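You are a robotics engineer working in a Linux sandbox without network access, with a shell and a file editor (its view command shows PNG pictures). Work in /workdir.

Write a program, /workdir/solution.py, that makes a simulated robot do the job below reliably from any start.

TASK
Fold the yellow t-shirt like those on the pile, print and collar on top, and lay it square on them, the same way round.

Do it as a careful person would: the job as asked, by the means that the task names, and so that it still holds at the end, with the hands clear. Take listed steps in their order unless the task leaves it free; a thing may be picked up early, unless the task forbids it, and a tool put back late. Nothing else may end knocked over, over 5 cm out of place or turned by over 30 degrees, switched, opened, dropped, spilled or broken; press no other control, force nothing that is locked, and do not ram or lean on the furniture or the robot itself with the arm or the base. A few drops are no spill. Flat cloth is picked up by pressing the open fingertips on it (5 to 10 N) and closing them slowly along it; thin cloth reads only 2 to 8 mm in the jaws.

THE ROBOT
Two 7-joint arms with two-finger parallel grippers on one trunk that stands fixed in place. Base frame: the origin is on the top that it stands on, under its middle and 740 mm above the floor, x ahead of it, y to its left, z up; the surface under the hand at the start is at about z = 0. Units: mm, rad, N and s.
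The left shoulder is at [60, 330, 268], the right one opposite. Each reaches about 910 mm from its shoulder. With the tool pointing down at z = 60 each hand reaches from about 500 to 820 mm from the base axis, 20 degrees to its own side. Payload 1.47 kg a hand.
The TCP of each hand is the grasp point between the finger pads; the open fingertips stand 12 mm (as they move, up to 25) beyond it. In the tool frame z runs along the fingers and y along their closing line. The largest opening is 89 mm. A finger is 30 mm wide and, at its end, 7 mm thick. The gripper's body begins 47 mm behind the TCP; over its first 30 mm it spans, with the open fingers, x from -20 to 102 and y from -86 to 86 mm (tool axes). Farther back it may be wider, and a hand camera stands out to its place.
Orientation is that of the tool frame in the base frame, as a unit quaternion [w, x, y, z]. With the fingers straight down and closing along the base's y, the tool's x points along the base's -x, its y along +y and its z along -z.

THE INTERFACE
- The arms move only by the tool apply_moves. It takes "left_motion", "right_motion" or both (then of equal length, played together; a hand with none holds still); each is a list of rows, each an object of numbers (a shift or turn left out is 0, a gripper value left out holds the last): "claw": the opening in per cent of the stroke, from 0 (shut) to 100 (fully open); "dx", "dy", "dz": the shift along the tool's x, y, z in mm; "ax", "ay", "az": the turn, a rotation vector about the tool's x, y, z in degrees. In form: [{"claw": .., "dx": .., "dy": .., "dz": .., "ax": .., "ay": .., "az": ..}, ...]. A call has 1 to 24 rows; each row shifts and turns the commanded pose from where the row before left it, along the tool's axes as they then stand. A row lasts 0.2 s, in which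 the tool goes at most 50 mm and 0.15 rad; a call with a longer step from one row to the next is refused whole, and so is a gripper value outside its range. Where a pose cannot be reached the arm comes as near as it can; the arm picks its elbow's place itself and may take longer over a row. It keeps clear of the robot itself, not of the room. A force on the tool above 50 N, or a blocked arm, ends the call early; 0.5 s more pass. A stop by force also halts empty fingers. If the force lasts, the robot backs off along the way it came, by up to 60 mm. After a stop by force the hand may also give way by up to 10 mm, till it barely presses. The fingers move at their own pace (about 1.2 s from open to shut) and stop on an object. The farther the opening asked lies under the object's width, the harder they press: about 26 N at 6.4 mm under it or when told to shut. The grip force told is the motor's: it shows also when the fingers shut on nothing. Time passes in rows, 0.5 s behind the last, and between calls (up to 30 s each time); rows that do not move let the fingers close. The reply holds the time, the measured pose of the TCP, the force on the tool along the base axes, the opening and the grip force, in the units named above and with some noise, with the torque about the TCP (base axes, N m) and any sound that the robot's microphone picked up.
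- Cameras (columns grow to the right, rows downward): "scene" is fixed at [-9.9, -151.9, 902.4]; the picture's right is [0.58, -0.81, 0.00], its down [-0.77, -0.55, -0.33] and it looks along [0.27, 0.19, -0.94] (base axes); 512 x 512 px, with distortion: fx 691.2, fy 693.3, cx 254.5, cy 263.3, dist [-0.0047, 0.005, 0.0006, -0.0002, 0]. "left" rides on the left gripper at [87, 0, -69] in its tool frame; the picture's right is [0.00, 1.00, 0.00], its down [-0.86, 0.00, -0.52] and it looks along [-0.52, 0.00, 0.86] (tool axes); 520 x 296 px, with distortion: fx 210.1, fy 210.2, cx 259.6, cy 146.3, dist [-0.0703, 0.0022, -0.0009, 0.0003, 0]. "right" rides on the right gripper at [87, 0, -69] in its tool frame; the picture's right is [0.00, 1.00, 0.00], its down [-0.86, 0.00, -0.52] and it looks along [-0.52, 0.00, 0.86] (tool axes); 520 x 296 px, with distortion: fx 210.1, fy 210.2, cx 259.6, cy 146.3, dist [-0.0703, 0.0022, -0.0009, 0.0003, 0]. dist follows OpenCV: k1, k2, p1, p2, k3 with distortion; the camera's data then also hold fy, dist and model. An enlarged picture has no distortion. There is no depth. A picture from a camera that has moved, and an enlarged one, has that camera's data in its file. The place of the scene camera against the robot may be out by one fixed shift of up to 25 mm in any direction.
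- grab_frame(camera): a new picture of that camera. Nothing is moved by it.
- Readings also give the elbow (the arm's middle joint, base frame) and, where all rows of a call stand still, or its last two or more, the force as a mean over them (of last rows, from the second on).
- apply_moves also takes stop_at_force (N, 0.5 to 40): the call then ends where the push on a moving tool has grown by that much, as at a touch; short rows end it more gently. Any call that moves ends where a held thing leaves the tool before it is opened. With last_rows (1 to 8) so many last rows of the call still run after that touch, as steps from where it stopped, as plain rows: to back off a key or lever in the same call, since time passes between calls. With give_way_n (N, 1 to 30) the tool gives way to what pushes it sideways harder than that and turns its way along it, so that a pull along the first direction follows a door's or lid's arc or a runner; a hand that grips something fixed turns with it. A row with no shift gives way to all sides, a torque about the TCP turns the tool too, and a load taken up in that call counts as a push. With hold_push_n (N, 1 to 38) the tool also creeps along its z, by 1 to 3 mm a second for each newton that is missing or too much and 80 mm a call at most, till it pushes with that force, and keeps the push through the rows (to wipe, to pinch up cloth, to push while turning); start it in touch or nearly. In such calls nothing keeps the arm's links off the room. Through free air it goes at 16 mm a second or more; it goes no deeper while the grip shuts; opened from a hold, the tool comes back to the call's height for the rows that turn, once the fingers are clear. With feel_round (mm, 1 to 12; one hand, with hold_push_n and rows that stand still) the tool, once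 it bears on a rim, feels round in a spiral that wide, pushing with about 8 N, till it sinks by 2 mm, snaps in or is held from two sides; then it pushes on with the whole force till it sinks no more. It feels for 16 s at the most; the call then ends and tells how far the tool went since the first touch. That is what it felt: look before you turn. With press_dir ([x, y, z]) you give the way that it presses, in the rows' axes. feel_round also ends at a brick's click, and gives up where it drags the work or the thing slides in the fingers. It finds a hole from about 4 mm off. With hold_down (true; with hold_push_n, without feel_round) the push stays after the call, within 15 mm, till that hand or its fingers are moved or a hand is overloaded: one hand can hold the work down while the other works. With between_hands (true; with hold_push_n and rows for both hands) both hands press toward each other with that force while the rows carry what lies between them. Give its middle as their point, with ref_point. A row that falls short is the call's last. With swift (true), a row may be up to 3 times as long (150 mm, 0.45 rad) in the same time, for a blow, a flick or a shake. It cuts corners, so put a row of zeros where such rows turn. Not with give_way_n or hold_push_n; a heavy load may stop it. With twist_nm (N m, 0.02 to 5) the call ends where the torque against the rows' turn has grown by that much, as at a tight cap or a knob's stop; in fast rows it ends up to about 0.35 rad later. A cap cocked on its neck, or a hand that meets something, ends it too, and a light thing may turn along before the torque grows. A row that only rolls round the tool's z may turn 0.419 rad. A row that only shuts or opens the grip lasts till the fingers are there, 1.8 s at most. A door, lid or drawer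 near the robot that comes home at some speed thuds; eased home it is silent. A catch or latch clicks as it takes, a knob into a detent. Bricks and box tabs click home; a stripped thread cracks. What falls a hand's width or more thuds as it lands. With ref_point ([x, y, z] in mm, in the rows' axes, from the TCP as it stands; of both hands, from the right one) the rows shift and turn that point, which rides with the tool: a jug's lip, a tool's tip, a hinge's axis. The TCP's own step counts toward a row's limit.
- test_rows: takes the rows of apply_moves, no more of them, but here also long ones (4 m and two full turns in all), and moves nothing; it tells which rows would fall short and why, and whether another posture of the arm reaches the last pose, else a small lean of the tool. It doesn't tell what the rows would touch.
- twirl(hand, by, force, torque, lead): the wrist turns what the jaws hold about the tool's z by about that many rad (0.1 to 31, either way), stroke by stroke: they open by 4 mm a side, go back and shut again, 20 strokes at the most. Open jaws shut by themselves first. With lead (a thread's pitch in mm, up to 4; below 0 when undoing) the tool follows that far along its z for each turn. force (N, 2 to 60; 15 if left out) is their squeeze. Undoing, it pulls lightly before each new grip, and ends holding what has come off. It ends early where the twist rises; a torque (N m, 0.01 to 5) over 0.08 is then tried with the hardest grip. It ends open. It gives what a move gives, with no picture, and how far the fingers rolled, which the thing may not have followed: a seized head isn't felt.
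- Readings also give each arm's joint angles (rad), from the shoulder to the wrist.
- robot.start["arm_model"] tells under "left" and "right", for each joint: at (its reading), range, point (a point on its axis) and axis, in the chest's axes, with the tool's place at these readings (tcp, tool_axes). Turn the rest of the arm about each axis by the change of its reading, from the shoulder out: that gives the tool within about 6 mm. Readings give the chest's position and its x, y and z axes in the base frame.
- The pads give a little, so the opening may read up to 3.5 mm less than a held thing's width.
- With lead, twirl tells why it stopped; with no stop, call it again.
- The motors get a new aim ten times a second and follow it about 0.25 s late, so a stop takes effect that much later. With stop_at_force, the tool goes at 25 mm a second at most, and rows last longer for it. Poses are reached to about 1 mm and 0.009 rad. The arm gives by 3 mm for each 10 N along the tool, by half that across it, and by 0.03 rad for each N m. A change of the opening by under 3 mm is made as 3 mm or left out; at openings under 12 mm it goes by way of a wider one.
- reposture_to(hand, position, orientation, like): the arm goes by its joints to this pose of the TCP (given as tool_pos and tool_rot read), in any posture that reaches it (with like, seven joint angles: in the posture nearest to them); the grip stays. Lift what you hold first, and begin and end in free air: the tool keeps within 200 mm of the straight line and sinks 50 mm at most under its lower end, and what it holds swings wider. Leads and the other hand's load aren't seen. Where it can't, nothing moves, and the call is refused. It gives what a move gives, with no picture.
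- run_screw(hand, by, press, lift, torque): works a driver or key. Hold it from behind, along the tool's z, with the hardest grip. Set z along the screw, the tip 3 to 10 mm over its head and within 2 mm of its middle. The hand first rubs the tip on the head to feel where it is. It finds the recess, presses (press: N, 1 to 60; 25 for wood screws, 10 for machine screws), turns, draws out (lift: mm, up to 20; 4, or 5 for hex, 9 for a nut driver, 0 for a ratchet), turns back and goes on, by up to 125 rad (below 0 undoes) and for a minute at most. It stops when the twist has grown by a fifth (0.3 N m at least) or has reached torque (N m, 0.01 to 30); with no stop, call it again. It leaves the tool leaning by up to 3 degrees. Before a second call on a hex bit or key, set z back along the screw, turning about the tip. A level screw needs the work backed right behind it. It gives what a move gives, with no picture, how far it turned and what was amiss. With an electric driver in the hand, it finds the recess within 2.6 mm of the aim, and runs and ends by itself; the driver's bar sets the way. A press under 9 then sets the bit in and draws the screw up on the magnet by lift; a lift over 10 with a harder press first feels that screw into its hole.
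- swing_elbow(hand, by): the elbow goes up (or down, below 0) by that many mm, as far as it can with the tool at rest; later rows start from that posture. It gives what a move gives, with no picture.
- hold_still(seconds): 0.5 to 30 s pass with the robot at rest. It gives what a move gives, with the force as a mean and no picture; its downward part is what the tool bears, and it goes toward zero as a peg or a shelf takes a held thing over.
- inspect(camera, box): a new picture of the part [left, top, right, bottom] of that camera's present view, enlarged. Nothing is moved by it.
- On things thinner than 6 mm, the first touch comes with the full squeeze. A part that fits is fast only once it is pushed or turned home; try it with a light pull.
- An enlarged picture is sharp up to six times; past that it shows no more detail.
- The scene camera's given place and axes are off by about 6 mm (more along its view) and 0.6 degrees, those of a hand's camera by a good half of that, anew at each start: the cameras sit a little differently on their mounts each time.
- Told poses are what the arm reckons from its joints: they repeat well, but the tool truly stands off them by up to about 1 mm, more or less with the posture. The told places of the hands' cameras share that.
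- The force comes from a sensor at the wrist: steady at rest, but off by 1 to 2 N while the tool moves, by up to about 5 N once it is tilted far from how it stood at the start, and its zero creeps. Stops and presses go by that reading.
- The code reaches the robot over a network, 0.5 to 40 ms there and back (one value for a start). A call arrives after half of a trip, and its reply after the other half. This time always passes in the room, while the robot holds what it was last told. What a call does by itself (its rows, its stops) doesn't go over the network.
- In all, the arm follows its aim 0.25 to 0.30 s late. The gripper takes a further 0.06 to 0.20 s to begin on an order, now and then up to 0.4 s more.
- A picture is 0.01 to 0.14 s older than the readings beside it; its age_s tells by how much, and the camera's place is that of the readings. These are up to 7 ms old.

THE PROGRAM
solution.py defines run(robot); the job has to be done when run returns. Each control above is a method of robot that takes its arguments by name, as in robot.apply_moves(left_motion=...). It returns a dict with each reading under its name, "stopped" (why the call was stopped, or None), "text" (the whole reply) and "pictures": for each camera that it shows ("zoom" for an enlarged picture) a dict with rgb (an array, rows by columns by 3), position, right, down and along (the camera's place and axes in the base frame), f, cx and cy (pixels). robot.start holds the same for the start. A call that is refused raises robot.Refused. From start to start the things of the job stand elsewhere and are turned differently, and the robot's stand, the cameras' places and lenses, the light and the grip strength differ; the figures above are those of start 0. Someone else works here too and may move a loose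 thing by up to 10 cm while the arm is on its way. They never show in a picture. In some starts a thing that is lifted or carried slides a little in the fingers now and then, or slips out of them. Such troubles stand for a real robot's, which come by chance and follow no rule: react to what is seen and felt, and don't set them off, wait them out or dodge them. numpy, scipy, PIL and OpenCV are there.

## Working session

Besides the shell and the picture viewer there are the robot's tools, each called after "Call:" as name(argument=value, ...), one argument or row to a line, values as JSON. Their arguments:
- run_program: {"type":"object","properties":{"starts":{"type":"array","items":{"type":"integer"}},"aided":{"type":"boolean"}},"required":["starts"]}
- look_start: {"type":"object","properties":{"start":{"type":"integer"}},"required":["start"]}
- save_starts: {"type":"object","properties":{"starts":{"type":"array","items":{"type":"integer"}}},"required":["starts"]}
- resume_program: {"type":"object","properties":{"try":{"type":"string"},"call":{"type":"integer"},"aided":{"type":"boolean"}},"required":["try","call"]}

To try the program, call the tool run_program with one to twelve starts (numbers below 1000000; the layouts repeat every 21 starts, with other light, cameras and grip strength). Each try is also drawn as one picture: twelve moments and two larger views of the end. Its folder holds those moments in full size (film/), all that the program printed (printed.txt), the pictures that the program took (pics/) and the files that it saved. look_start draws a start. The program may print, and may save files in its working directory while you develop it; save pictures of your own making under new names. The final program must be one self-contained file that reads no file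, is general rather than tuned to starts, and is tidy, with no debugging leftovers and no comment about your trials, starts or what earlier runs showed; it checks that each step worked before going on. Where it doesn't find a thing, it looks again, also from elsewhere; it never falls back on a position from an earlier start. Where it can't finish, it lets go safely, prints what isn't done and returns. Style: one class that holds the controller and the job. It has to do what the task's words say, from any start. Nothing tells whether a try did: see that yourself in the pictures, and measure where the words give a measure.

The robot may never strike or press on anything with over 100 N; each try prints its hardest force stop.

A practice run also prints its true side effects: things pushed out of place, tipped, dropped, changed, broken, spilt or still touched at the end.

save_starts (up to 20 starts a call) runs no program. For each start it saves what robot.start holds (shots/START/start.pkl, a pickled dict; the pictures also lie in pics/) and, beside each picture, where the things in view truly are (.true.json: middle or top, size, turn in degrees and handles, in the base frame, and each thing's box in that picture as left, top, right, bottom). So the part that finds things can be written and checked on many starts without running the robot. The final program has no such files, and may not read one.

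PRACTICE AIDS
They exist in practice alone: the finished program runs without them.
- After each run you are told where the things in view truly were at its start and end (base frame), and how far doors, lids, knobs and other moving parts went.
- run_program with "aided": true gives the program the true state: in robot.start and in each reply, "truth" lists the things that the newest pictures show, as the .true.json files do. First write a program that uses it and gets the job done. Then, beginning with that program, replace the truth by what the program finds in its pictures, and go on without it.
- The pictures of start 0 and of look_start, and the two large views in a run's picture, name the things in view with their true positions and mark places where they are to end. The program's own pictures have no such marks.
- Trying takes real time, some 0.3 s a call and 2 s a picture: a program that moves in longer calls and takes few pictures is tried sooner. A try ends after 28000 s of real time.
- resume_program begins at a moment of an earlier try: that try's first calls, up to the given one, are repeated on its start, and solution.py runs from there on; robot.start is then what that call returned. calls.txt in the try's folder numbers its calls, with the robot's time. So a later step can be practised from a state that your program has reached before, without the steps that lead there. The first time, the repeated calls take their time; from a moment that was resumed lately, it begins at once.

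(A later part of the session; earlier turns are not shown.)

```bash
cd /workdir; cat src/4_move.py
```

```text
    # ---------------------------------------------------------------------- moving

    def measured(self, hand, yaw_near=0.0):
        w, *vector = self.now[hand + "_tool_rot"]
        turn = Rotation.from_quat([*vector, w])
        yaw, pitch, roll = turn.as_euler("ZYX", degrees=True)
        tip = np.array(self.now[hand + "_tool_pos"]) + turn.apply([0, 0, FINGER])
        return np.array([*tip, yaw_near + wrap(yaw - yaw_near), pitch, wrap(roll - 180)])

    def joints(self, hand):
        return np.array(self.now[hand + "_joint angles"]) * SENSE[hand]

    def command(self, name, **arguments):
        try:
            self.now = getattr(self.robot, name)(**arguments)
        except self.robot.Refused as refusal:
            raise Blocked(f"{name} was refused: {refusal}") from refusal

    @staticmethod
    def rows(poses):
        """The rows that lead from the first of some poses through the others."""
        tcp, axes = tool_frame(poses)
        back = np.swapaxes(axes[:-1], -1, -2)
        shifts = (back @ np.diff(tcp, axis=0)[..., None])[..., 0]
        turns = Rotation.from_matrix(back @ axes[1:]).as_rotvec(degrees=True)
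        return [dict(zip(("dx", "dy", "dz", "ax", "ay", "az"), row)) for row in np.hstack([shifts, turns]).round(4).tolist()]

    def play(self, paths, **options):
        """One call of rows, from each path's first pose to its last."""
        self.command("apply_moves", **{hand + "_motion": self.rows(poses) for hand, poses in paths.items()}, **options)
        missed = False
        for hand, poses in paths.items():
            reached = self.measured(hand, poses[-1, 3])
            off = length(reached[:3] - poses[-1, :3]) > 20
            self.aim[hand] = reached if off or self.now["stopped"] else poses[-1]
            missed |= off
        if any(self.now[hand + "_opening"] < THINNEST for hand in self.holding):
            raise Mishap("the cloth slipped out")
        if (self.now["stopped"] or missed) and "stop_at_force" not in options:
            raise Mishap(self.now["stopped"] or "a hand fell short")

    def foresee(self, paths):
        """How many of the poses the arms can follow before an elbow is due to be raised, whose, and the strains."""
        joints = {hand: self.joints(hand)[None] for hand in HANDS}
        for hand, poses in paths.items():
            joints[hand] = self.track(hand, self.joints(hand), poses)
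        balls = {hand: self.balls(hand, joints[hand]) for hand in HANDS}
        count, bent, strains = min(len(next(iter(paths.values()))) - 1, 24), None, 0.0
        for hand, poses in paths.items():
            upright = self.upright_posture(hand, poses)[0]
            ideal = self.balls(hand, upright)
            strain, least = (self.strain(state, mine, 0, None) + self.clash(mine, balls[OTHER[hand]], RADII, RADII)
                             for state, mine in ((joints[hand], balls[hand]), (upright, ideal)))
            worse = (strain > least + 0.3) | (abs(joints[hand][:, 2]) > 1.2)
            drifted = length(self.chain(hand, (joints[hand] + upright) / 2)[2] - tool_frame(poses)[0]) > 14
            due = (worse | drifted & (worse.any() | (poses[:, 2] > 150)))[1:count + 1]
            if due.any():
                count, bent = int(due.argmax()), hand
            strains = np.maximum(strains, strain)
        return count, bent, strains

    def raise_elbow(self, hand):
        """Puts a drifted elbow straight up again, if there is room for the swing."""
        swing = self.balls(hand, np.linspace(self.joints(hand), self.upright_posture(hand, self.aim[hand])[0], 8))
        if self.strain(JOINT_MIDDLE, swing, 0, None).max() < 1:
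            with suppress(Mishap):
                self.reposture(hand, self.aim[hand])

    def settle(self, seconds):
        """Readies the arms for laying, and lets the hanging cloth come to rest."""
        for hand in HANDS:
            if abs(self.joints(hand)[2]) > 0.3:
                self.raise_elbow(hand)
        self.command("hold_still", seconds=seconds)

    def glide(self, paths, pace=45.0, **options):
        """Moves the hands together through poses, raising an elbow again where it has drifted."""
        for hand, path in paths.items():
            self.aim[hand] = self.aim[hand] + [0, 0, 0, 360 * round((path[0][3] - self.aim[hand][3]) / 360), 0, 0]
        paths = self.subdivide({hand: np.vstack([self.aim[hand], path]) for hand, path in paths.items()}, pace)
        done, raised = 0, set()
        while done < len(next(iter(paths.values()))) - 1:
            count, bent, strains = self.foresee({hand: path[done:] for hand, path in paths.items()})
            if not count and (bent in raised or abs(self.joints(bent)[2]) < 0.1):
                count, bent = min(len(strains) - 1, 3), None
            if strains[:count + 1].max() > max(TOO_MUCH, strains[0] + 0.05):
                raise Mishap("an arm has no room")
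            if not count:
                self.raise_elbow(bent)
                raised.add(bent)
                continue
            self.play({hand: path[done:done + count + 1] for hand, path in paths.items()}, **options)
            if self.now["stopped"]:
                return
            done, raised = done + count, set()

    def set_claws(self, hands, claw):
        hands = [hand for hand in hands if abs(self.now[hand + "_opening"] - STROKE * claw / 100) > 4]
        if hands:
            self.command("apply_moves", **{hand + "_motion": [{"claw": float(claw)}] for hand in hands})

    def reposture(self, hand, pose):
        """Takes a hand to a pose by its joints, with the elbow straight up."""
        tcp, axes = tool_frame(pose)
        *vector, w = Rotation.from_matrix(axes).as_quat().tolist()
        self.command("reposture_to", hand=hand, position=tcp.tolist(), orientation=[w, *vector],
                     like=(self.upright_posture(hand, pose)[0] * SENSE[hand]).tolist())
        self.aim[hand] = self.measured(hand, pose[3])
        if self.now["stopped"]:
            raise Mishap(self.now["stopped"])

    def risk(self, hand, poses):
        """How much more than at its ends an arm is strained while its joints go straight from pose to pose."""
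        postures = [self.joints(hand), *self.upright_posture(hand, np.array(poses))[0]]
        joints = np.vstack([np.linspace(start, end, 14) for start, end in zip(postures, postures[1:])])
        balls, tcp = self.balls(hand, joints), self.chain(hand, joints)[2]
        strain = self.strain(JOINT_MIDDLE, balls, 0, self.pile)
        strain += 0.5 * self.clash(balls, self.balls(OTHER[hand], self.joints(OTHER[hand])), RADII, RADII)
        floor = 45 if self.pile is None else np.maximum(self.pile.top - excess(pile_distance(self.pile, tcp[:, :2]) / 12), 35)
        strain += excess(1 - (tcp[:, 2] - FINGER - floor) / 20)
        return strain.max() - max(strain[0], strain[-1])

    def travel(self, hand, pose):
        """Takes an empty hand to a pose, by way of another place if something is in the way."""
        if length(self.aim[hand][:3] - pose[:3]) < 2 and length(wrap(self.aim[hand][3:] - pose[3:])) < 2:
            return
        yaw = np.clip((self.aim[hand][3] + pose[3]) / 2, -90, 90)
        routes = [[pose]] + [[np.array([x, y, 280, yaw, 0, 0]), pose] for x in (320, 420) for y in range(-440, 441, 220)]
        for _ in range(4):
            risks = [self.risk(hand, routes[0])]
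            if risks[0] > 0.3:
                risks += [self.risk(hand, route) for route in routes[1:]]
            if min(risks) > 1:
                break
            ways = [length(np.diff([self.aim[hand], *route], axis=0)[:, :3]).sum() for route in routes[:len(risks)]]
            with suppress(Blocked):
                for stop in routes.pop(np.argmin(np.add(risks, np.array(ways) / 3000))):
                    self.reposture(hand, stop)
                return
        raise Blocked("an arm has no free way")

    def rest(self, hands=HANDS):
        """Takes hands to their rests, but the other one first if it is in the way."""
        for hand in sorted(hands, key=lambda hand: -SIDE[hand] * self.aim[hand][1]):
            try:
                self.travel(hand, self.rest_pose(hand))
            except Blocked:
                if OTHER[hand] in self.holding:
                    raise
                self.travel(OTHER[hand], self.rest_pose(OTHER[hand]))
                self.travel(hand, self.rest_pose(hand))

    def hover(self, paths, claw):
        """Takes the hands to the first poses of their paths; a hand without one rests."""
        order = sorted(paths, key=lambda hand: length(self.aim[hand][:3] - self.rest_pose(hand)[:3]) < 10)
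        self.rest([OTHER[order[0]]])
        for hand in order:
            self.travel(hand, paths[hand][0])
        self.set_claws(paths, claw)

    def pinch(self, paths, claw=45, pinned=None, depth=0.0):
        """Presses the open fingertips on the cloth at the paths' ends and shuts them.

        The finger on the side that pinned points to stays in its place, so that the cloth does too.
        On cloth of some depth the hand tilts as it shuts, so that the other finger scrapes along the table.
        """
        self.hover(paths, claw)
        claws = np.array([claw] * 3 + [0] if pinned is None else [claw, claw, *np.linspace(claw, 15, 3 + claw // 16), 0])
        halves = claws * STROKE / 200
        starts, motions = {}, {}
        for hand, path in paths.items():
            level = path[-1] - path[-1, 5] * ROLL
            sign = 0 if pinned is None else np.sign(tool_frame(level)[1][:2, 1] @ pinned)
            tilts = np.arange(0.0, 21.0, 2.0)
            joints, short = self.upright_posture(hand, level - np.outer(tilts, sign * ROLL))
            most = tilts[self.strain(joints, self.balls(hand, joints), short, None) < BEARABLE].max(initial=0)
            poses = level - np.outer(np.minimum(np.degrees(depth / (2 * halves + 1)), most), sign * ROLL)
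            finger = sign * halves[:, None] * tool_frame(poses)[1][..., 1]
            poses[:, :3] += finger[0] - finger
            starts[hand] = poses[0] + np.outer([45, 9 + depth / 2 + 15 * abs(np.sin(np.radians(level[4])))], UP)
            motions[hand + "_motion"] = [dict(row, claw=float(now)) for row, now in zip(self.rows(poses), claws[1:])]
        self.glide(starts)
        self.command("apply_moves", **motions, hold_push_n=7.0)
        stopped = self.now["stopped"]
        self.set_claws([hand for hand in paths if self.now[hand + "_opening"] > 9], 0)
        for hand in paths:
            self.aim[hand] = self.measured(hand, self.aim[hand][3]) - 3.5 * UP
        self.holding = set(paths)
        if stopped or any(self.now[hand + "_opening"] < THINNEST for hand in paths):
            self.misses += 1
            self.release()
            raise Miss("the fingers missed the cloth")
        self.misses = 0

    def deeper(self):
        """How much farther into the cloth a pinch is to go after misses."""
        return 6.0 * (self.misses % 4)

    def release(self, retreat=None, claw=40, keep=()):
        """Opens the fingers and draws them off the cloth, straight up if no way is given."""
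        hands, self.holding = sorted(self.holding - set(keep)), set(keep)
        self.command("apply_moves", **{hand + "_motion": [{"claw": float(claw)}] * 3 for hand in hands})
        with suppress(Mishap):
            self.glide(retreat or {hand: [self.aim[hand] + 80 * UP] for hand in hands})

    def set_down(self, courses):
        """Lets the shirt hang from one hand, and takes it down by the easiest of some courses."""
        hand = max(self.holding, key=lambda hand: self.now[hand + "_opening"])
        if len(self.holding) > 1:
            self.release(keep=[hand])
        self.rest([OTHER[hand]])
        start = (np.array([min(390.0, self.far - 130), self.aim[hand][1]]), 520)
        routes = [[{hand: Way(above(*point), bias=0.4)} for point in [start] + course] for course in courses]
        carry, retreat = self.best_plan([[route, self.leaving(route[-1])] for route in routes], self.pile)
        self.glide({hand: [self.aim[hand] + max(200 - self.aim[hand][2], 0) * UP]})
        self.reposture(hand, carry[hand][0])
        self.glide(carry)
        self.release(retreat)
        self.spot, self.stacked = np.mean([place for place, _ in courses[0]], axis=0), False

    def recover(self):
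        """Lets go of whatever the hands still hold, low over the free part of the table."""
        tips = np.array([self.aim[hand][:3] for hand in self.holding if self.now[hand + "_opening"] >= THINNEST])
        with suppress(Mishap):
            if len(tips) and (tips[:, 2].max() > 150 or self.stacked):
                self.set_down(self.trails())
        if self.holding:
            self.release()
```

```bash
cd /workdir; cat src/5_see.py
```

```text
    # ---------------------------------------------------------------------- seeing

    @staticmethod
    def project(picture, points):
        offset = points - np.array(picture["position"])
        depth = np.maximum(offset @ picture["along"], 1.0)
        x, y = offset @ picture["right"] / depth, offset @ picture["down"] / depth
        if "dist" in picture:
            square = np.minimum(x * x + y * y, 3.0)
            gain = 1 + picture["dist"][0] * square + picture["dist"][1] * square ** 2
            x, y = x * gain, y * gain
        return np.stack([picture["cx"] + picture["f"] * x, picture["cy"] + picture.get("fy", picture["f"]) * y], -1)

    def colours(self, view, z):
        """Masks on the table's grid, for things at height z: yellow cloth, blue print, table.

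        Of the pictures in a view, a later one counts wherever it shows the place.
        """
        flat = np.zeros(GRID + (3,), np.float32)
        for picture in view:
            pixels = self.project(picture, np.dstack([self.cells, np.full(GRID, z)])).astype(np.float32)
            shown = ((pixels > 1) & (pixels < np.array(picture["rgb"].shape[1::-1]) - 2)).all(-1)
            flat[shown] = cv2.remap(cv2.GaussianBlur(picture["rgb"], (0, 0), 0.7), pixels, None, cv2.INTER_LINEAR)[shown]
        red, green, blue = np.moveaxis(flat, -1, 0)
        yellow = (green > 1.6 * blue) & (red > 0.9 * green) & (red < 1.7 * green) & (red > 40)
        printed = (blue > 1.25 * green) & (red > 0.72 * green) & (blue > 45)
        table = (green > 1.22 * red) & (blue > 1.1 * red) & (blue < 1.35 * green) & (green > 35)
        x, y = np.moveaxis(self.cells, -1, 0)
        inside = (x < self.far + 20) & (y > self.ends[0] - 20) & (y < self.ends[1] + 20)
        return yellow & inside, ndimage.binary_opening(printed & inside), table

    @staticmethod
    def blobs(mask, least):
        """The connected parts of a mask with at least that area, the largest first."""
        labels, _ = ndimage.label(mask)
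        areas = np.bincount(labels.ravel())[1:] * CELL ** 2
        return [labels == index + 1 for index in np.argsort(-areas) if areas[index] >= least]

    @staticmethod
    def solid(yellow, printed):
        mask = ndimage.binary_closing(yellow | printed, iterations=2)
        return ndimage.binary_opening(ndimage.binary_fill_holes(mask), iterations=1)

    def picture(self, hand, box=None):
        """A picture from a hand's camera, or a part of it enlarged, with the camera's calibrated place."""
        if box is None:
            picture = self.robot.grab_frame(camera=hand)["pictures"][hand]
        else:
            picture = self.robot.inspect(camera=hand, box=box)["pictures"]["zoom"]
        axes = np.array([picture["right"], picture["down"], picture["along"]])
        shift, turn = self.mounts.get(hand, np.zeros((2, 3))) @ axes
        right, down, along = Rotation.from_rotvec(turn).apply(axes)
        return dict(picture, position=picture["position"] + shift, right=right, down=down, along=along)

    def snap(self, hand, target):
        """A view from a hand's camera: its whole picture, and the part round a target enlarged."""
        wide = self.picture(hand)
        size = np.array(wide["rgb"].shape[1::-1])
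        corner = np.clip(self.project(wide, target) - 0.3 * size, 0, 0.4 * size)
        return [wide, self.picture(hand, np.r_[corner, corner + 0.6 * size].astype(int).tolist())]

    def viewpoint(self, hand, eye, yaw=0.0, pitch=-12.0):
        """The cost and the pose with which a hand's camera stands at a place, turned about as asked."""
        poses = np.array([[0, 0, 0, turn, pitch - more, 0] for turn in YAWS for more in (0, 6, 12)], float)
        poses[:, :3] = eye - tool_frame(poses)[1] @ EYE
        costs = 10 * self.lone_strain(hand, poses, self.pile, 15.0)
        costs += abs(poses[:, 3] - yaw) / 30 + (pitch - poses[:, 4]) / 12
        return costs.min(), poses[costs.argmin()]

    def look(self, target, ahead, height):
        """Brings a hand's camera over a target, or somewhat ahead of it. Returns the hand and its view."""
        choices = {hand: self.viewpoint(hand, above(target + [ahead, 0, 0], height)) for hand in HANDS}
        hand = min(HANDS, key=lambda hand: choices[hand][0] - 3 * (hand in self.mounts) - SIDE[hand] * target[1] / 300)
        self.hover({hand: [choices[hand][1]]}, 100)
        return hand, self.snap(hand, target)

    def calibrate(self, hand, mark):
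        """Finds how a camera sits on its hand from several sights of a print. Returns the print's height, or None."""
        self.mounts.pop(hand, None)
        outward = heading(mark[:2] - SHOULDER[hand][:2])
        spreads = np.array([2.0, 3.0, 3.0, 4.0, 0.005, 0.005, 0.005])
        rows, sides = [np.eye(9)[2:] / spreads[:, None]], [np.eye(7)[0] * PILE_HEIGHT / spreads]
        for aside, z, yaw, pitch in SIGHTS:
            eye = above(mark[:2] + aside * SIDE[hand] * unit(outward + 90), z)
            cost, pose = self.viewpoint(hand, eye, outward / 2 + yaw, pitch)
            if cost > 9:
                continue
            with suppress(Mishap):
                self.hover({hand: [pose]}, 100)
            view = self.snap(hand, mark)
            seen = self.print_centre(view, mark[2], mark[:2])
            if seen is not None and length(seen - mark[:2]) < 50:
                axes = np.array([view[0]["right"], view[0]["down"], view[0]["along"]])
                ray = above(seen, mark[2]) - view[0]["position"]
                square = np.eye(3) - np.outer(ray, ray) / (ray @ ray)
                rows.append(square @ np.hstack([np.eye(3), -axes.T, np.cross(ray, axes).T]))
                sides.append(square @ view[0]["position"])
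        fit, misfit = np.linalg.lstsq(np.vstack(rows), np.concatenate(sides), rcond=None)[:2]
        self.note("calibrated", hand, len(rows) - 1, fit[:6], np.degrees(fit[6:]) * 10, misfit)
        if len(rows) < 4 or misfit.sum() > 150:
            return None
        self.mounts[hand] = fit[3:].reshape(2, 3)
        return fit[2]

    def survey(self):
        """Measures the table with both cameras. Returns where prints and yellow things lie."""
        for hand in sorted(HANDS, key=lambda hand: -SIDE[hand] * self.aim[hand][1]):
            self.travel(hand, np.array([450.0, 220.0 * SIDE[hand], 460.0, 0.0, -20.0, 0.0]))
        self.set_claws(HANDS, 0)
        views = [[self.picture(hand)] for hand in HANDS]
        table = np.logical_or(*[self.colours(view, 0.0)[2] for view in views])
        table = self.cells[self.blobs(ndimage.binary_opening(table, iterations=3), 0)[0]]
        self.ends = tuple(np.percentile(table[:, 1], [0.1, 99.9]))
        self.far = np.median([table[abs(table[:, 1] - y) < 20, 0].max() for y in np.arange(-300, 301, 50)])
        prints, things = [], []
        for view in views:
            yellow, printed, _ = self.colours(view, 45.0)
            prints += [self.cells[blob] for blob in self.blobs(ndimage.binary_closing(printed, iterations=4), 1200)]
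            things += [self.cells[blob] for blob in self.blobs(self.solid(yellow, printed), 9000)]
        return [[points.mean(0) for points in sorted(found, key=len, reverse=True)] for found in (prints, things)]

    def print_centre(self, view, z, near):
        """The middle of the round print that lies nearest to a place, also if a part of it is hidden."""
        printed = ndimage.binary_closing(self.colours(view, z)[1], iterations=3)
        centres = []
        for blob in self.blobs(ndimage.binary_fill_holes(printed), 4000):
            middle, circle = self.cells[blob].mean(0), cv2.minEnclosingCircle(self.cells[blob].astype(np.float32))[0]
            centres.append(middle if length(middle - circle) < 2.5 else np.array(circle))
        return min(centres, key=lambda centre: length(centre - near), default=None)

    def fit_pile(self, view, top, mark):
        """The folded shirt whose print has its middle at a mark, or None."""
        mask = self.solid(*self.colours(view, top)[:2]) & (length(self.cells - mark) < 230)
        cores = [self.cells[blob] for blob in self.blobs(ndimage.binary_opening(mask, iterations=8), 20000)]
        if not cores:
            return None
        core = min(cores, key=lambda points: length(points - mark).min())
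        centre, size, angle = cv2.minAreaRect(core.astype(np.float32))
        collar = max(angle + np.arange(0, 360, 90), key=lambda turn: unit(turn) @ (centre - mark))
        lie = Lie(np.array(centre), unit(collar))
        points = local(lie, self.cells[mask])
        points = points[(abs(points) < abs(local(lie, core)).max(0) + 14).all(1)]
        low, high = np.percentile(points, [0.1, 99.9], axis=0)
        if len(points) * CELL ** 2 < 0.82 * np.prod(high - low) or not 150 < min(size) < max(size) < 290:
            return None
        middle = (low + high) / 2
        return Pile(placed(lie, *middle), wrap(collar), *(high - low + CELL), top, local(lie, mark) - middle)

    def measure_pile(self, near, top=None):
        """Looks at the pile from straight above, or returns None. A camera is calibrated at its first sight of it."""
        pile = None
        for _ in range(4):
            hand, view = self.look(above(near, top or PILE_HEIGHT), 0, 470.0)
            mark = self.print_centre(view, top or PILE_HEIGHT, near)
            if mark is None:
                return None
            if top is None or (hand not in self.mounts and not self.stacked):
                top = self.calibrate(hand, above(mark, top or PILE_HEIGHT)) or top
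                continue
            pile = self.fit_pile(view, top, mark)
            if pile is None and self.pile and length(mark - near) < 170:
                return self.pile._replace(centre=mark - placed(pile_lie(self.pile), *self.pile.mark) + self.pile.centre)
            if pile is None or length(pile.centre - near) < 70:
                break
            near = pile.centre
        return pile

    def find_pile(self):
        """Finds the pile and the shirt anywhere on the table."""
        for _ in range(2):
            prints, things = self.survey()
            for near in prints[:3] + things[:3]:
                pile = self.measure_pile(near)
                if pile is not None:
                    self.pile = pile
                    self.spot = next((thing for thing in things if pile_distance(pile, thing) > 60), self.spot)
                    return
        raise Mishap("the pile is not in sight")

    def check_pile(self):
        """Sees where the pile now stands, by the print and the heading of its top shirt."""
        seen = self.measure_pile(self.pile.centre, self.pile.top)
        if seen is None:
            self.find_pile()
            return
        pile = self.pile._replace(centre=placed(pile_lie(seen), *seen.mark), collar=seen.collar - self.pile.skew + seen.skew)
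        self.pile = pile._replace(centre=placed(pile_lie(pile), *np.negative(pile.mark)))

    def cloth_in(self, view, z=5.0):
        """The loose shirt in a view, or None."""
        yellow, printed, _ = self.colours(view, z)
        eye = np.array(view[0]["position"])
        corners = pile_corners(self.pile, 12)
        corners = np.vstack([corners, eye[:2] + (corners - eye[:2]) * (eye[2] - z) / (eye[2] - self.pile.top)])
        hidden = np.zeros(GRID, np.uint8)
        cv2.fillConvexPoly(hidden, cv2.convexHull(((corners - ORIGIN) / CELL)[:, ::-1].astype(np.int32)), 1)
        found = self.blobs(self.solid(yellow, printed) & (hidden == 0), 12000)
        if not found:
            return None
        contours, _ = cv2.findContours(found[0].astype(np.uint8), cv2.RETR_EXTERNAL, cv2.CHAIN_APPROX_NONE)
        outline = ORIGIN + CELL * max(contours, key=len)[:, 0, ::-1]
        return Cloth(self.cells[found[0]], outline, self.cells[printed & found[0]])

    def see_shirt(self):
        """Looks at the shirt from above, searching for it if need be, and sees that the pile is in its place."""
        for attempt in range(5):
            over = above([self.middle_line(), np.clip(self.spot[1], -520, 520)], 0)
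            view = self.look(over, 90, 590.0)[1]
            expected = placed(pile_lie(self.pile), *self.pile.mark)
            mark = self.print_centre(view, self.pile.top, expected)
            if not attempt and mark is not None and 40 < length(mark - expected) < 130:
                self.check_pile()
            cloth = self.cloth_in(view)
            if cloth is None:
                self.find_pile()
                continue
            self.spot = (cloth.outline.min(0) + cloth.outline.max(0)) / 2
            if abs(self.spot[1] - over[1]) < 130 or attempt > 2:
                return cloth
        raise Mishap("the shirt is not in sight")

    def see_closely(self, place):
        """Looks at a folded shirt from right above a place on it."""
        return self.cloth_in(self.look(above(place, 10), 0, 400.0)[1], 10.0) or self.see_shirt()

    # ---------------------------------------------------------------------- shapes

    def nip(self, cloth, tip, reach=36.0):
        """Where to pinch a corner of the cloth, and the closing line across it."""
        points = cloth.points[cloth.points[:, 0] < self.far - 8]
        reach += 1.5 * self.deeper()
        distances = length(points - tip)
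        place = points[distances < distances.min() + reach].mean(0)
        inward = points[distances < distances.min() + 2 * reach].mean(0) - place
        return place, heading(inward) + 90

    @staticmethod
    def far_ends(cloth):
        """The two points of the outline that lie farthest apart, the left one first."""
        hull = cv2.convexHull(cloth.outline.astype(np.float32))[:, 0].astype(float)
        distances = length(hull[:, None] - hull)
        return sorted(hull[list(np.unravel_index(distances.argmax(), distances.shape))], key=lambda end: -end[1])

    def find_hem(self, cloth, narrowest=0.86):
        """The hem's right and left corner, seen toward the collar, if the hem lies free."""
        corners = cv2.approxPolyDP(cloth.outline.astype(np.float32), 4.0, True)[:, 0].astype(float)
        best, least = None, 0.16
        for right, left in product(corners, repeat=2):
            if not 0.6 < length(left - right) / SHIRT_WIDTH < 1.08:
                continue
            lie = self.hem_lie([right, left])
            along, aside = local(lie, cloth.points).T
            low, high = self.edges(lie, cloth, 30, 60)
            if along.min() < -20 or not narrowest < (high - low) / SHIRT_WIDTH < 1.05:
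                continue
            if len(cloth.printed) * CELL ** 2 > 2500 and (abs(local(lie, cloth.printed).mean(0) - [265, 0]) > 70).any():
                continue
            inside = (along > -6) & (abs(aside - (low + high) / 2) < (high - low) / 2 + 4 + 0.15 * along)
            stray = np.sum((along < 150) & ~inside) / 150
            unfilled = [max(1 - np.sum(inside & (along > 0) & (along < depth)) * CELL ** 2 / (depth * (high - low)), 0)
                        for depth in (40, 150)]
            misfit = 3 * stray * CELL ** 2 / (high - low) + 0.5 * unfilled[0] + unfilled[1] + np.mean(along < -3)
            if misfit < least:
                best, least = [placed(lie, 0, low), placed(lie, 0, high)], misfit
        return best

    @staticmethod
    def edges(lie, cloth, start, end):
        """The right and the left edge of the cloth between two distances from the hem."""
        along, aside = local(lie, cloth.points).T
        band = aside[(along >= start) & (along < end)]
        return np.array([band.min(), band.max()]) if len(band) else np.zeros(2)

    @staticmethod
    def top_edge(lie, cloth, asides):
        along, aside = local(lie, cloth.points).T
        return np.array([along[abs(aside - at) < 3].max(initial=-50) for at in asides])

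    @staticmethod
    def hem_lie(hem):
        return Lie(np.mean(hem, axis=0), -across(direction(hem[1] - hem[0])))

    def spread_lie(self, cloth, hem):
        """The middle line of a shirt that lies spread from hem to collar, else None."""
        lie = self.hem_lie(hem)
        sides = np.array([self.edges(lie, cloth, start, start + 20) for start in range(20, 200, 20)])
        slope, offset = np.polyfit(np.arange(30, 200, 20), sides.mean(1), 1)
        guess = offset + slope * 300
        top = self.top_edge(lie, cloth, guess + np.arange(-150, 151, 3))
        lopsided = [np.std(top[at:at + 35] - top[at:at - 35:-1]) for at in range(35, 66)]
        neck = guess + 3 * (np.argmin(lopsided) - 15)
        origin = placed(lie, 0, offset)
        lie = Lie(origin, direction(placed(lie, SHIRT_LENGTH, (2 * neck + guess) / 3) - origin))
        top = self.top_edge(lie, cloth, [-115, -55, 55, 115]) / SHIRT_LENGTH
        halves = np.array([self.edges(lie, cloth, start, start + 20) for start in range(20, 340, 20)]) * [-1, 1]
        if (top > [0.87, 0.95, 0.95, 0.87]).all() and top.max() < 1.06 and halves.min() > 0.41 * SHIRT_WIDTH:
            return lie
        return None
```

```bash
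cd /workdir; sed -n 1,330p src/6_job.py
```

```text
    # ------------------------------------------------------------ room on the table

    def pile_side(self, pile=None):
        return 1 if (pile or self.pile).centre[1] > 0 else -1

    def room(self, pile):
        """How far the free part of the table reaches toward the pile's side."""
        return np.min(self.pile_side(pile) * pile_corners(pile)[:, 1]) - 50

    def middle_line(self):
        return min(360.0, self.far - 185)

    def room_needed(self):
        return np.interp(self.middle_line(), [275, 350], [170, 135])

    def work_centre(self):
        """The middle of the place where the shirt is folded."""
        end = min(self.room(self.pile), SHIRT_LENGTH / 2)
        return np.array([self.middle_line(), self.pile_side() * (end - SHIRT_LENGTH / 2)])

    def wide_centre(self, reach):
        """The y about which the shirt may reach that far to either side."""
        return self.pile_side() * min(self.room(self.pile) - reach, 0)

    # ------------------------------------------------------------------- spreading

    def trails(self):
        """The two courses on which one hand draws the hanging shirt out across the table."""
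        side = self.pile_side()
        inner = min(self.room(self.pile) - 20, 320)
        outer = max(inner - 640, -430, side * self.ends[side < 0] + 130)
        line = np.array([[min(390.0, self.far - 130), side * y] for y in np.linspace(inner, outer, 4)])
        return [list(zip(places, (540, 360, 180, 25))) for places in (line, line[::-1])]

    def trail(self, cloth, tip):
        """Lifts the shirt by one corner and draws it out, so that its lowest corner trails."""
        place, jaws = self.nip(cloth, tip)
        choices = []
        for hand in sorted(HANDS, key=lambda hand: length(SHOULDER[hand][:2] - place)):
            for course in sorted(self.trails(), key=lambda course: -SIDE[hand] * course[0][0][1]):
                course = [(place, 130), ((place + course[0][0]) / 2, 400), *course]
                points = [{hand: Way(above(*point), bias=0.4)} for point in course]
                choices.append([self.approach({hand: (place, jaws)}), points, self.leaving(points[-1])])
        grasp, draw, retreat = self.best_plan(choices, self.pile)
        self.pinch(grasp, 50)
        self.glide(draw)
        end = self.aim[next(iter(draw))][:2]
        self.release(retreat)
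        self.spot = end + 230 * direction(next(iter(draw.values()))[-3, :2] - end)
        return end

    def stretch(self, most):
        """Draws the hands apart until the cloth between them is taut. Returns how far each went."""
        before = {hand: self.aim[hand].copy() for hand in HANDS}
        outward = direction((before["left"] - before["right"]) * [1, 1, 0, 0, 0, 0])
        self.glide({hand: [before[hand] + SIDE[hand] * most * outward] for hand in HANDS}, 10, stop_at_force=2.5)
        return length((self.aim["left"] - self.aim["right"])[:2]) / 2 - length((before["left"] - before["right"])[:2]) / 2

    def spread(self, cloth, tips, way, face_up):
        """Lifts the shirt by two corners, pulls it taut and lays it down going away (way 1) or coming back (-1).

        Returns where the hands let go, and whether the print is then due to be up.
        """
        nips = [self.nip(cloth, tip) for tip in tips]
        centre, span = (nips[0][0] + nips[1][0]) / 2, length(nips[0][0] - nips[1][0])
        outer = min(self.far - (35 if way > 0 else 65), 520.0)
        inner = max(outer - (270 if way > 0 else 295), 245.0 if way > 0 else 200.0)
        start, end = (inner, outer)[::way]
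        y, wide = self.wide_centre(245), max(span, 480.0)

        def flips(line):
            return way * across(unit(line)) @ (cloth.points.mean(0) - centre) < 0

        choices = []
        for spots in (dict(zip(HANDS, nips)), dict(zip(HANDS, nips[::-1]))):
            line = 90 + wrap(heading(spots["left"][0] - spots["right"][0]) - 90)
            jaws = [spots[hand][1] - line for hand in HANDS]
            lift, *lay = [self.pair(np.array([x, y]), z, 90, width, jaws, 0.02, bias=0.4) for x, z, width in (
                (350, 380, span - 10), (350, 380, wide), (start, 350, wide), (start, 300, wide),
                (0.4 * start + 0.6 * end, 140, wide), (end, 22, wide))]
            if abs(line - 90) < 112:
                choices.append((face_up != flips(line), [
                    self.approach(spots), [self.pair(centre, 120, line, span - 10, jaws), lift],
                    lay, self.leaving(lay[-1], (10 * way, 0))]))
        choices.sort(key=lambda choice: choice[0])
        grasp, lift, lay, retreat = self.best_plan([stages for _, stages in choices], self.pile)
        self.pinch(grasp)
        self.glide(lift)
        self.stretch(max(490 - span, 30) / 2)
        slack = (wide - (self.aim["left"][1] - self.aim["right"][1])) / 2 + 3
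        shifts = {hand: (0, -SIDE[hand] * slack) for hand in HANDS}
        self.glide(self.shifted(lay, shifts), 38)
        held = [self.aim[hand][:2] for hand in HANDS]
        self.release(self.shifted(retreat, shifts))
        self.spot = np.array([(start + end) / 2, y])
        return held, face_up != flips(heading(grasp["left"][-1] - grasp["right"][-1]))

    def laying(self, cloth, hem, face_up):
        """The ways to lift the shirt by its hem and lay it print down across the table."""
        lie = self.hem_lie(hem)
        asides = np.array([-1, 1]) * (length(hem[1] - hem[0]) / 2 - 24 - self.deeper())
        alongs = np.clip(-self.top_edge(Lie(lie.origin, -lie.axis), cloth, -asides), -15, 25) + 8 + self.deeper()
        places = [placed(lie, *pick) for pick in zip(alongs, asides)]
        centre, span = np.mean(places, axis=0), length(places[1] - places[0]) - 2
        goal = Lie(self.work_centre(), np.array([0.0, self.pile_side()]))
        choices = []
        for order in (1, -1):
            line = 90 + wrap(heading(order * across(lie.axis)) - 90)
            last = 90 + wrap(heading(order * across(goal.axis)) + 180 * face_up - 90, 359)
            if abs(line - 90) > 115 or abs(line - last) > 130:
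                continue
            spots = {hand: (place, line + 90) for hand, place in zip(HANDS, places[::-order])}
            crest = np.clip(centre + 170 * lie.axis, [330, -200], [420, 200])
            lift = [self.pair(centre + 45 * lie.axis, 120, line, span, firm=0.3),
                    self.pair((centre + 45 * lie.axis + crest) / 2, 330, line, span, firm=0.3)]
            turn = self.wheel((crest, placed(goal, SHIRT_LENGTH / 2 + 30, 0)), 455, (line, last), span)
            lay = [self.pair(placed(goal, SHIRT_LENGTH / 2 - back, 0), z, last, span, firm=0.3)
                   for back, z in ((-30, 425), (-10, 390), (175, 225), (305, 90), (370, 35))]
            lay.append(self.pair(placed(goal, 18 - SHIRT_LENGTH / 2, 0), 19, last, span, firm=0.5,
                                 lean=0.3 * goal.axis, bias=3.0))
            choices.append([self.approach(spots), lift + turn[:1], turn[1:], lay, self.leaving(lay[-1], -40 * goal.axis, 0)])
        return choices

    def lay_out(self, cloth, hem, face_up):
        """Lays the shirt out by its hem. Returns False if the arms cannot turn it as needed."""
        try:
            grasp, lift, turn, lay, retreat = self.best_plan(self.laying(cloth, hem, face_up), self.pile)
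        except Mishap:
            return False
        self.pinch(grasp, 40, self.hem_lie(hem).axis)
        self.glide(lift, 40)
        self.glide(turn, 30)
        self.settle(1.5)
        self.glide(lay, 34)
        self.release(retreat, 35)
        self.spot = self.work_centre()
        return True

    @staticmethod
    def next_tips(cloth, held, farther):
        """The corner that trailed when the shirt was last laid down, and the held end farther from it or nearer."""
        normal = across(held[0] - held[1])
        free = cloth.outline[(cloth.outline @ normal * np.sign((cloth.points.mean(0) - held[0]) @ normal)).argmax()]
        end = (max if farther else min)(held, key=lambda place: length(place - free))
        distances = length(cloth.outline - end)
        near = cloth.outline[distances < distances.min() + 70]
        return [free, near[(near @ direction(end - cloth.points.mean(0))).argmax()]]

    def sleeve_tips(self, cloth, hem):
        """The tips of both sleeves, of a shirt whose hem lies free."""
        points = local(self.hem_lie(hem), cloth.outline)
        return [cloth.outline[(points @ [0.4, 0.92 * side]).argmax()] for side in (-1, 1)]

    def faces_up(self, cloth, hem, guess):
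        """Whether the shirt's front is up, as far as that shows; the shoulders may be flopped over the print."""
        shown = len(cloth.printed) * CELL ** 2
        if not hem:
            return shown > 1500
        lie = self.hem_lie(hem)
        top = self.top_edge(lie, cloth, [0])[0]
        if shown > 40:
            return local(lie, cloth.printed)[:, 0].min() < top - 50
        return guess and top < 0.85 * SHIRT_LENGTH

    def flatten(self):
        """Works on the shirt until it lies spread and print down. Returns the cloth and its lie."""
        trails, spreads, lays, held, face_up = 0, 0, 0, [], False
        for _ in range(SPREAD_MOVES):
            cloth = self.make_room()
            hem = None if trails else self.find_hem(cloth, 0.74 if spreads == 3 else 0.86)
            face_up = self.faces_up(cloth, hem, face_up)
            ends = self.far_ends(cloth)
            try:
                if hem:
                    lie = self.spread_lie(cloth, hem)
                    if lie and not face_up and self.lies_ready(lie):
                        return cloth, lie
                    whole = local(self.hem_lie(hem), cloth.points)[:, 0].max() > 0.96 * SHIRT_LENGTH
                    taut = length(hem[0] - hem[1]) > 0.86 * SHIRT_WIDTH
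                    if taut and lays < 1 + whole and self.lay_out(cloth, hem, face_up):
                        spreads, lays, held, face_up = 0, lays + 1, [], False
                    else:
                        held, face_up = self.spread(cloth, self.sleeve_tips(cloth, hem), -1, face_up)
                        spreads, lays = 2, 0
                elif 0 < spreads < 4:
                    held, face_up = self.spread(cloth, self.next_tips(cloth, held, spreads != 2), (-1) ** spreads, face_up)
                    spreads += 1
                elif not spreads and length(ends[0] - ends[1]) > 475 - 35 * trails:
                    held, face_up = self.spread(cloth, ends, 1, face_up)
                    trails, spreads, lays = 0, 1, 0
                else:
                    origin = held[0] if len(held) == 1 else cloth.points.mean(0)
                    held = [self.trail(cloth, cloth.outline[length(cloth.outline - origin).argmax()])]
                    trails, spreads, lays = trails + 1, 0, 0
            except Mishap as mishap:
                self.note(mishap)
                if not isinstance(mishap, Miss) or self.misses > 3:
                    self.recover()
                    trails, spreads, lays, held = 0, 4, 0, []
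        raise Mishap("the shirt would not lie flat")

    def lies_ready(self, lie):
        middle = placed(lie, SHIRT_LENGTH / 2, 0)
        return lie.axis[1] * self.pile_side() > 0.96 and (abs(middle - self.work_centre()) < [35, 60]).all()

    def note(self, *words):
        pass

    # --------------------------------------------------------------------- folding

    def crease_seen(self, hand, lie, side, along):
        """How far off the middle the crease lies beside a hand that holds a flap, or None."""
        yellow, _, table = self.colours([self.picture(hand)], 8.0)
        edge = self.cells[ndimage.binary_opening(yellow) & ndimage.binary_dilation(table, iterations=3)]
        points = local(lie, edge) * [1, side]
        points = points[(abs(points[:, 0] - along) < 35) & (points[:, 1] > 55) & (points[:, 1] < 150)]
        return np.median(points[:, 1]) + 2 if len(points) > 15 else None

    def turning(self, starts, ways, inward, top=22.0, tilt=0.0):
        """The stages that pinch a flap at starts {hand: place} and turn it over by ways {hand: distance}."""
        jaws = heading(inward)
        arc = [{hand: Way(above(start + share * ways[hand] * inward, rise * ways[hand] + z), jaws, 0.5,
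                          -lean * inward, 3.0) for hand, start in starts.items()}
               for share, rise, z, lean in ((0.15, 0.26, 5, 0.1), (0.5, 0.42, 12, 0.2), (0.87, 0.2, top - 4, 0.3),
                                            (1, 0, top, 0.3))]
        spots = {hand: (start, jaws) for hand, start in starts.items()}
        return [self.approach(spots, 0.0, tilt * inward), arc, self.leaving(arc[-1], 45 * inward, 0)]

    def flap(self, cloth, lie, side):
        """Where a hand is to pinch each part of one side that is not yet turned over, and its crease."""
        points = local(lie, cloth.outline[cloth.outline[:, 0] < self.far - 4]) * [1, side]
        corner = [0, (self.edges(lie, cloth, 30, 60) * side).max()]
        sleeve = points[points[:, 0] > 220]
        sleeve = sleeve[(sleeve @ [0.4, 0.92]).argmax()]
        return {hand: (self.nip(cloth, placed(lie, along, side * aside), 34)[0], self.pile.width / 2 + wider)
                for hand, (along, aside), wider in zip(HANDS[::-self.pile_side()], (corner, sleeve), (-4, 1))
                if aside > self.pile.width / 2 + 40}

    def fold_side(self, flap, lie, side):
        """Turns one side over onto the back, and draws it on until its crease lies right."""
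        inward = -side * across(lie.axis)
        starts = {hand: place - 6 * inward for hand, (place, _) in flap.items()}
        picks = {hand: local(lie, start + 17 * inward) * [1, side] for hand, start in starts.items()}
        ways = {hand: max(2 * (picks[hand][1] - crease) - SIDE_BEND - 20, 35) + 17 for hand, (_, crease) in flap.items()}
        grasp, turn, retreat = self.best_plan([self.turning(starts, ways, inward)], self.pile)
        self.pinch(grasp, 40, inward)
        self.glide(turn, 25)
        shifts = {}
        for hand, (_, crease) in flap.items():
            seen = self.crease_seen(hand, lie, side, np.clip(picks[hand][0] + 20, 50, 350))
            shifts[hand] = inward * (20 if seen is None else np.clip(2 * (seen - crease), -10, 60))
            self.note("crease", hand, picks[hand], seen, crease)
        self.glide(self.shifted({hand: path[-1:] for hand, path in turn.items()}, shifts), 15)
        self.release(self.shifted(retreat, shifts), 35)

    def tuck(self, lie, along, side, tip):
        """Takes the tip of a sleeve that sticks out over the strip's edge, and lays it farther in."""
        jaws, choices = heading(lie.axis), []
        for hand in sorted(HANDS, key=lambda hand: length(SHOULDER[hand][:2] - placed(lie, along, 0))):
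            arc = [{hand: Way(above(placed(lie, along, side * (tip - way)), z), jaws, 0.5)}
                   for way, z in ((12, 40), (50, 55), (85, 36))]
            spot = placed(lie, along, side * (tip - 5))
            choices.append([self.approach({hand: (spot, jaws)}, 11.0), arc, self.leaving(arc[-1], rise=25)])
        grasp, arc, retreat = self.best_plan(choices, self.pile)
        self.hover(grasp, 60)
        self.glide(grasp, 30)
        self.set_claws(grasp, 0)
        self.holding = set(grasp)
        with suppress(Mishap):
            self.glide(arc, 20)
        self.release(retreat, 35)

    def strip_lie(self, cloth, lie):
        """The middle line of the strip, and its edges row by row."""
        for _ in range(2):
            sides = np.array([self.edges(lie, cloth, row - 5, row + 5) for row in ROWS])
            first, second = (np.median(half.mean(1)) for half in np.array_split(sides, 2))
            start, end = (placed(lie, half.mean(), aside) for half, aside in zip(np.array_split(ROWS, 2), (first, second)))
            lie = Lie(start, direction(end - start))
            lie = Lie(placed(lie, np.percentile(local(lie, cloth.points)[:, 0], 1) - 4, 0), lie.axis)
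        return lie, np.array([self.edges(lie, cloth, row - 5, row + 5) for row in ROWS]) * [-1, 1]

    def fold_sides(self, cloth, lie):
        """Folds the spread shirt into a strip as wide as the pile. Returns the cloth and its lie."""
        first = 1 if across(lie.axis)[0] > 0 else -1
        for side in (first, -first):
            for _ in range(3):
                flap = self.flap(cloth, lie, side)
                if not flap:
                    break
                with suppress(Miss):
                    self.fold_side(flap, lie, side)
                cloth = self.see_shirt()
        return self.tidy(cloth, lie)

    def tidy(self, cloth, lie):
        """Turns in what sticks out of the strip, and checks its shape."""
        for attempt in range(3):
            lie, halves = self.strip_lie(cloth, lie)
            self.note("strip", *halves[::3].T.round())
            beyond = np.minimum(halves - ndimage.grey_opening(halves, (9, 1)), halves - self.pile.width / 2)
            row, column = np.unravel_index(beyond.argmax(), halves.shape)
            if beyond.max() < 8 or ROWS[row] < SHIRT_LENGTH / 2 or attempt == 2:
                break
            self.tuck(lie, ROWS[row], 2 * column - 1, halves[row, column])
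            cloth = self.see_shirt()
        widths = np.percentile(halves.sum(1), [25, 90]) - self.pile.width
        total = local(lie, cloth.points)[:, 0].max()
        self.note("strip widths", widths, "length", total, "neck", self.neck(cloth, lie))
        if widths[0] < -24 or widths[1] > 24 or abs(total - SHIRT_LENGTH) > 25 or abs(self.neck(cloth, lie)) > 20:
            raise Mishap("the sides did not fold evenly")
        return cloth, lie

    def neck(self, cloth, lie):
        """How far aside the middle between the collar's two corners lies."""
        points = local(lie, cloth.points)
        corners = []
        for side in (-1, 1):
            heights = points @ [1, 0.15 * side] - 100 * (side * points[:, 1] < 10)
            corners.append(points[heights > heights.max() - 4, 1].mean())
        return np.mean(corners)

    def halve(self, cloth, lie):
        """Turns the shoulders over onto the hem."""
        neck = self.neck(cloth, lie)
        low, high = self.edges(lie, cloth, SHIRT_LENGTH - 70, SHIRT_LENGTH - 45)
        asides = neck + np.array([-1, 1]) * np.clip(min(high - neck, neck - low) - 14, 62, 74)
        alongs = self.top_edge(lie, cloth, asides) - 12 - self.deeper()
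        starts = [placed(lie, *pick) for pick in zip(alongs, asides)]
        ways = 2 * alongs - alongs.mean() - 32
```

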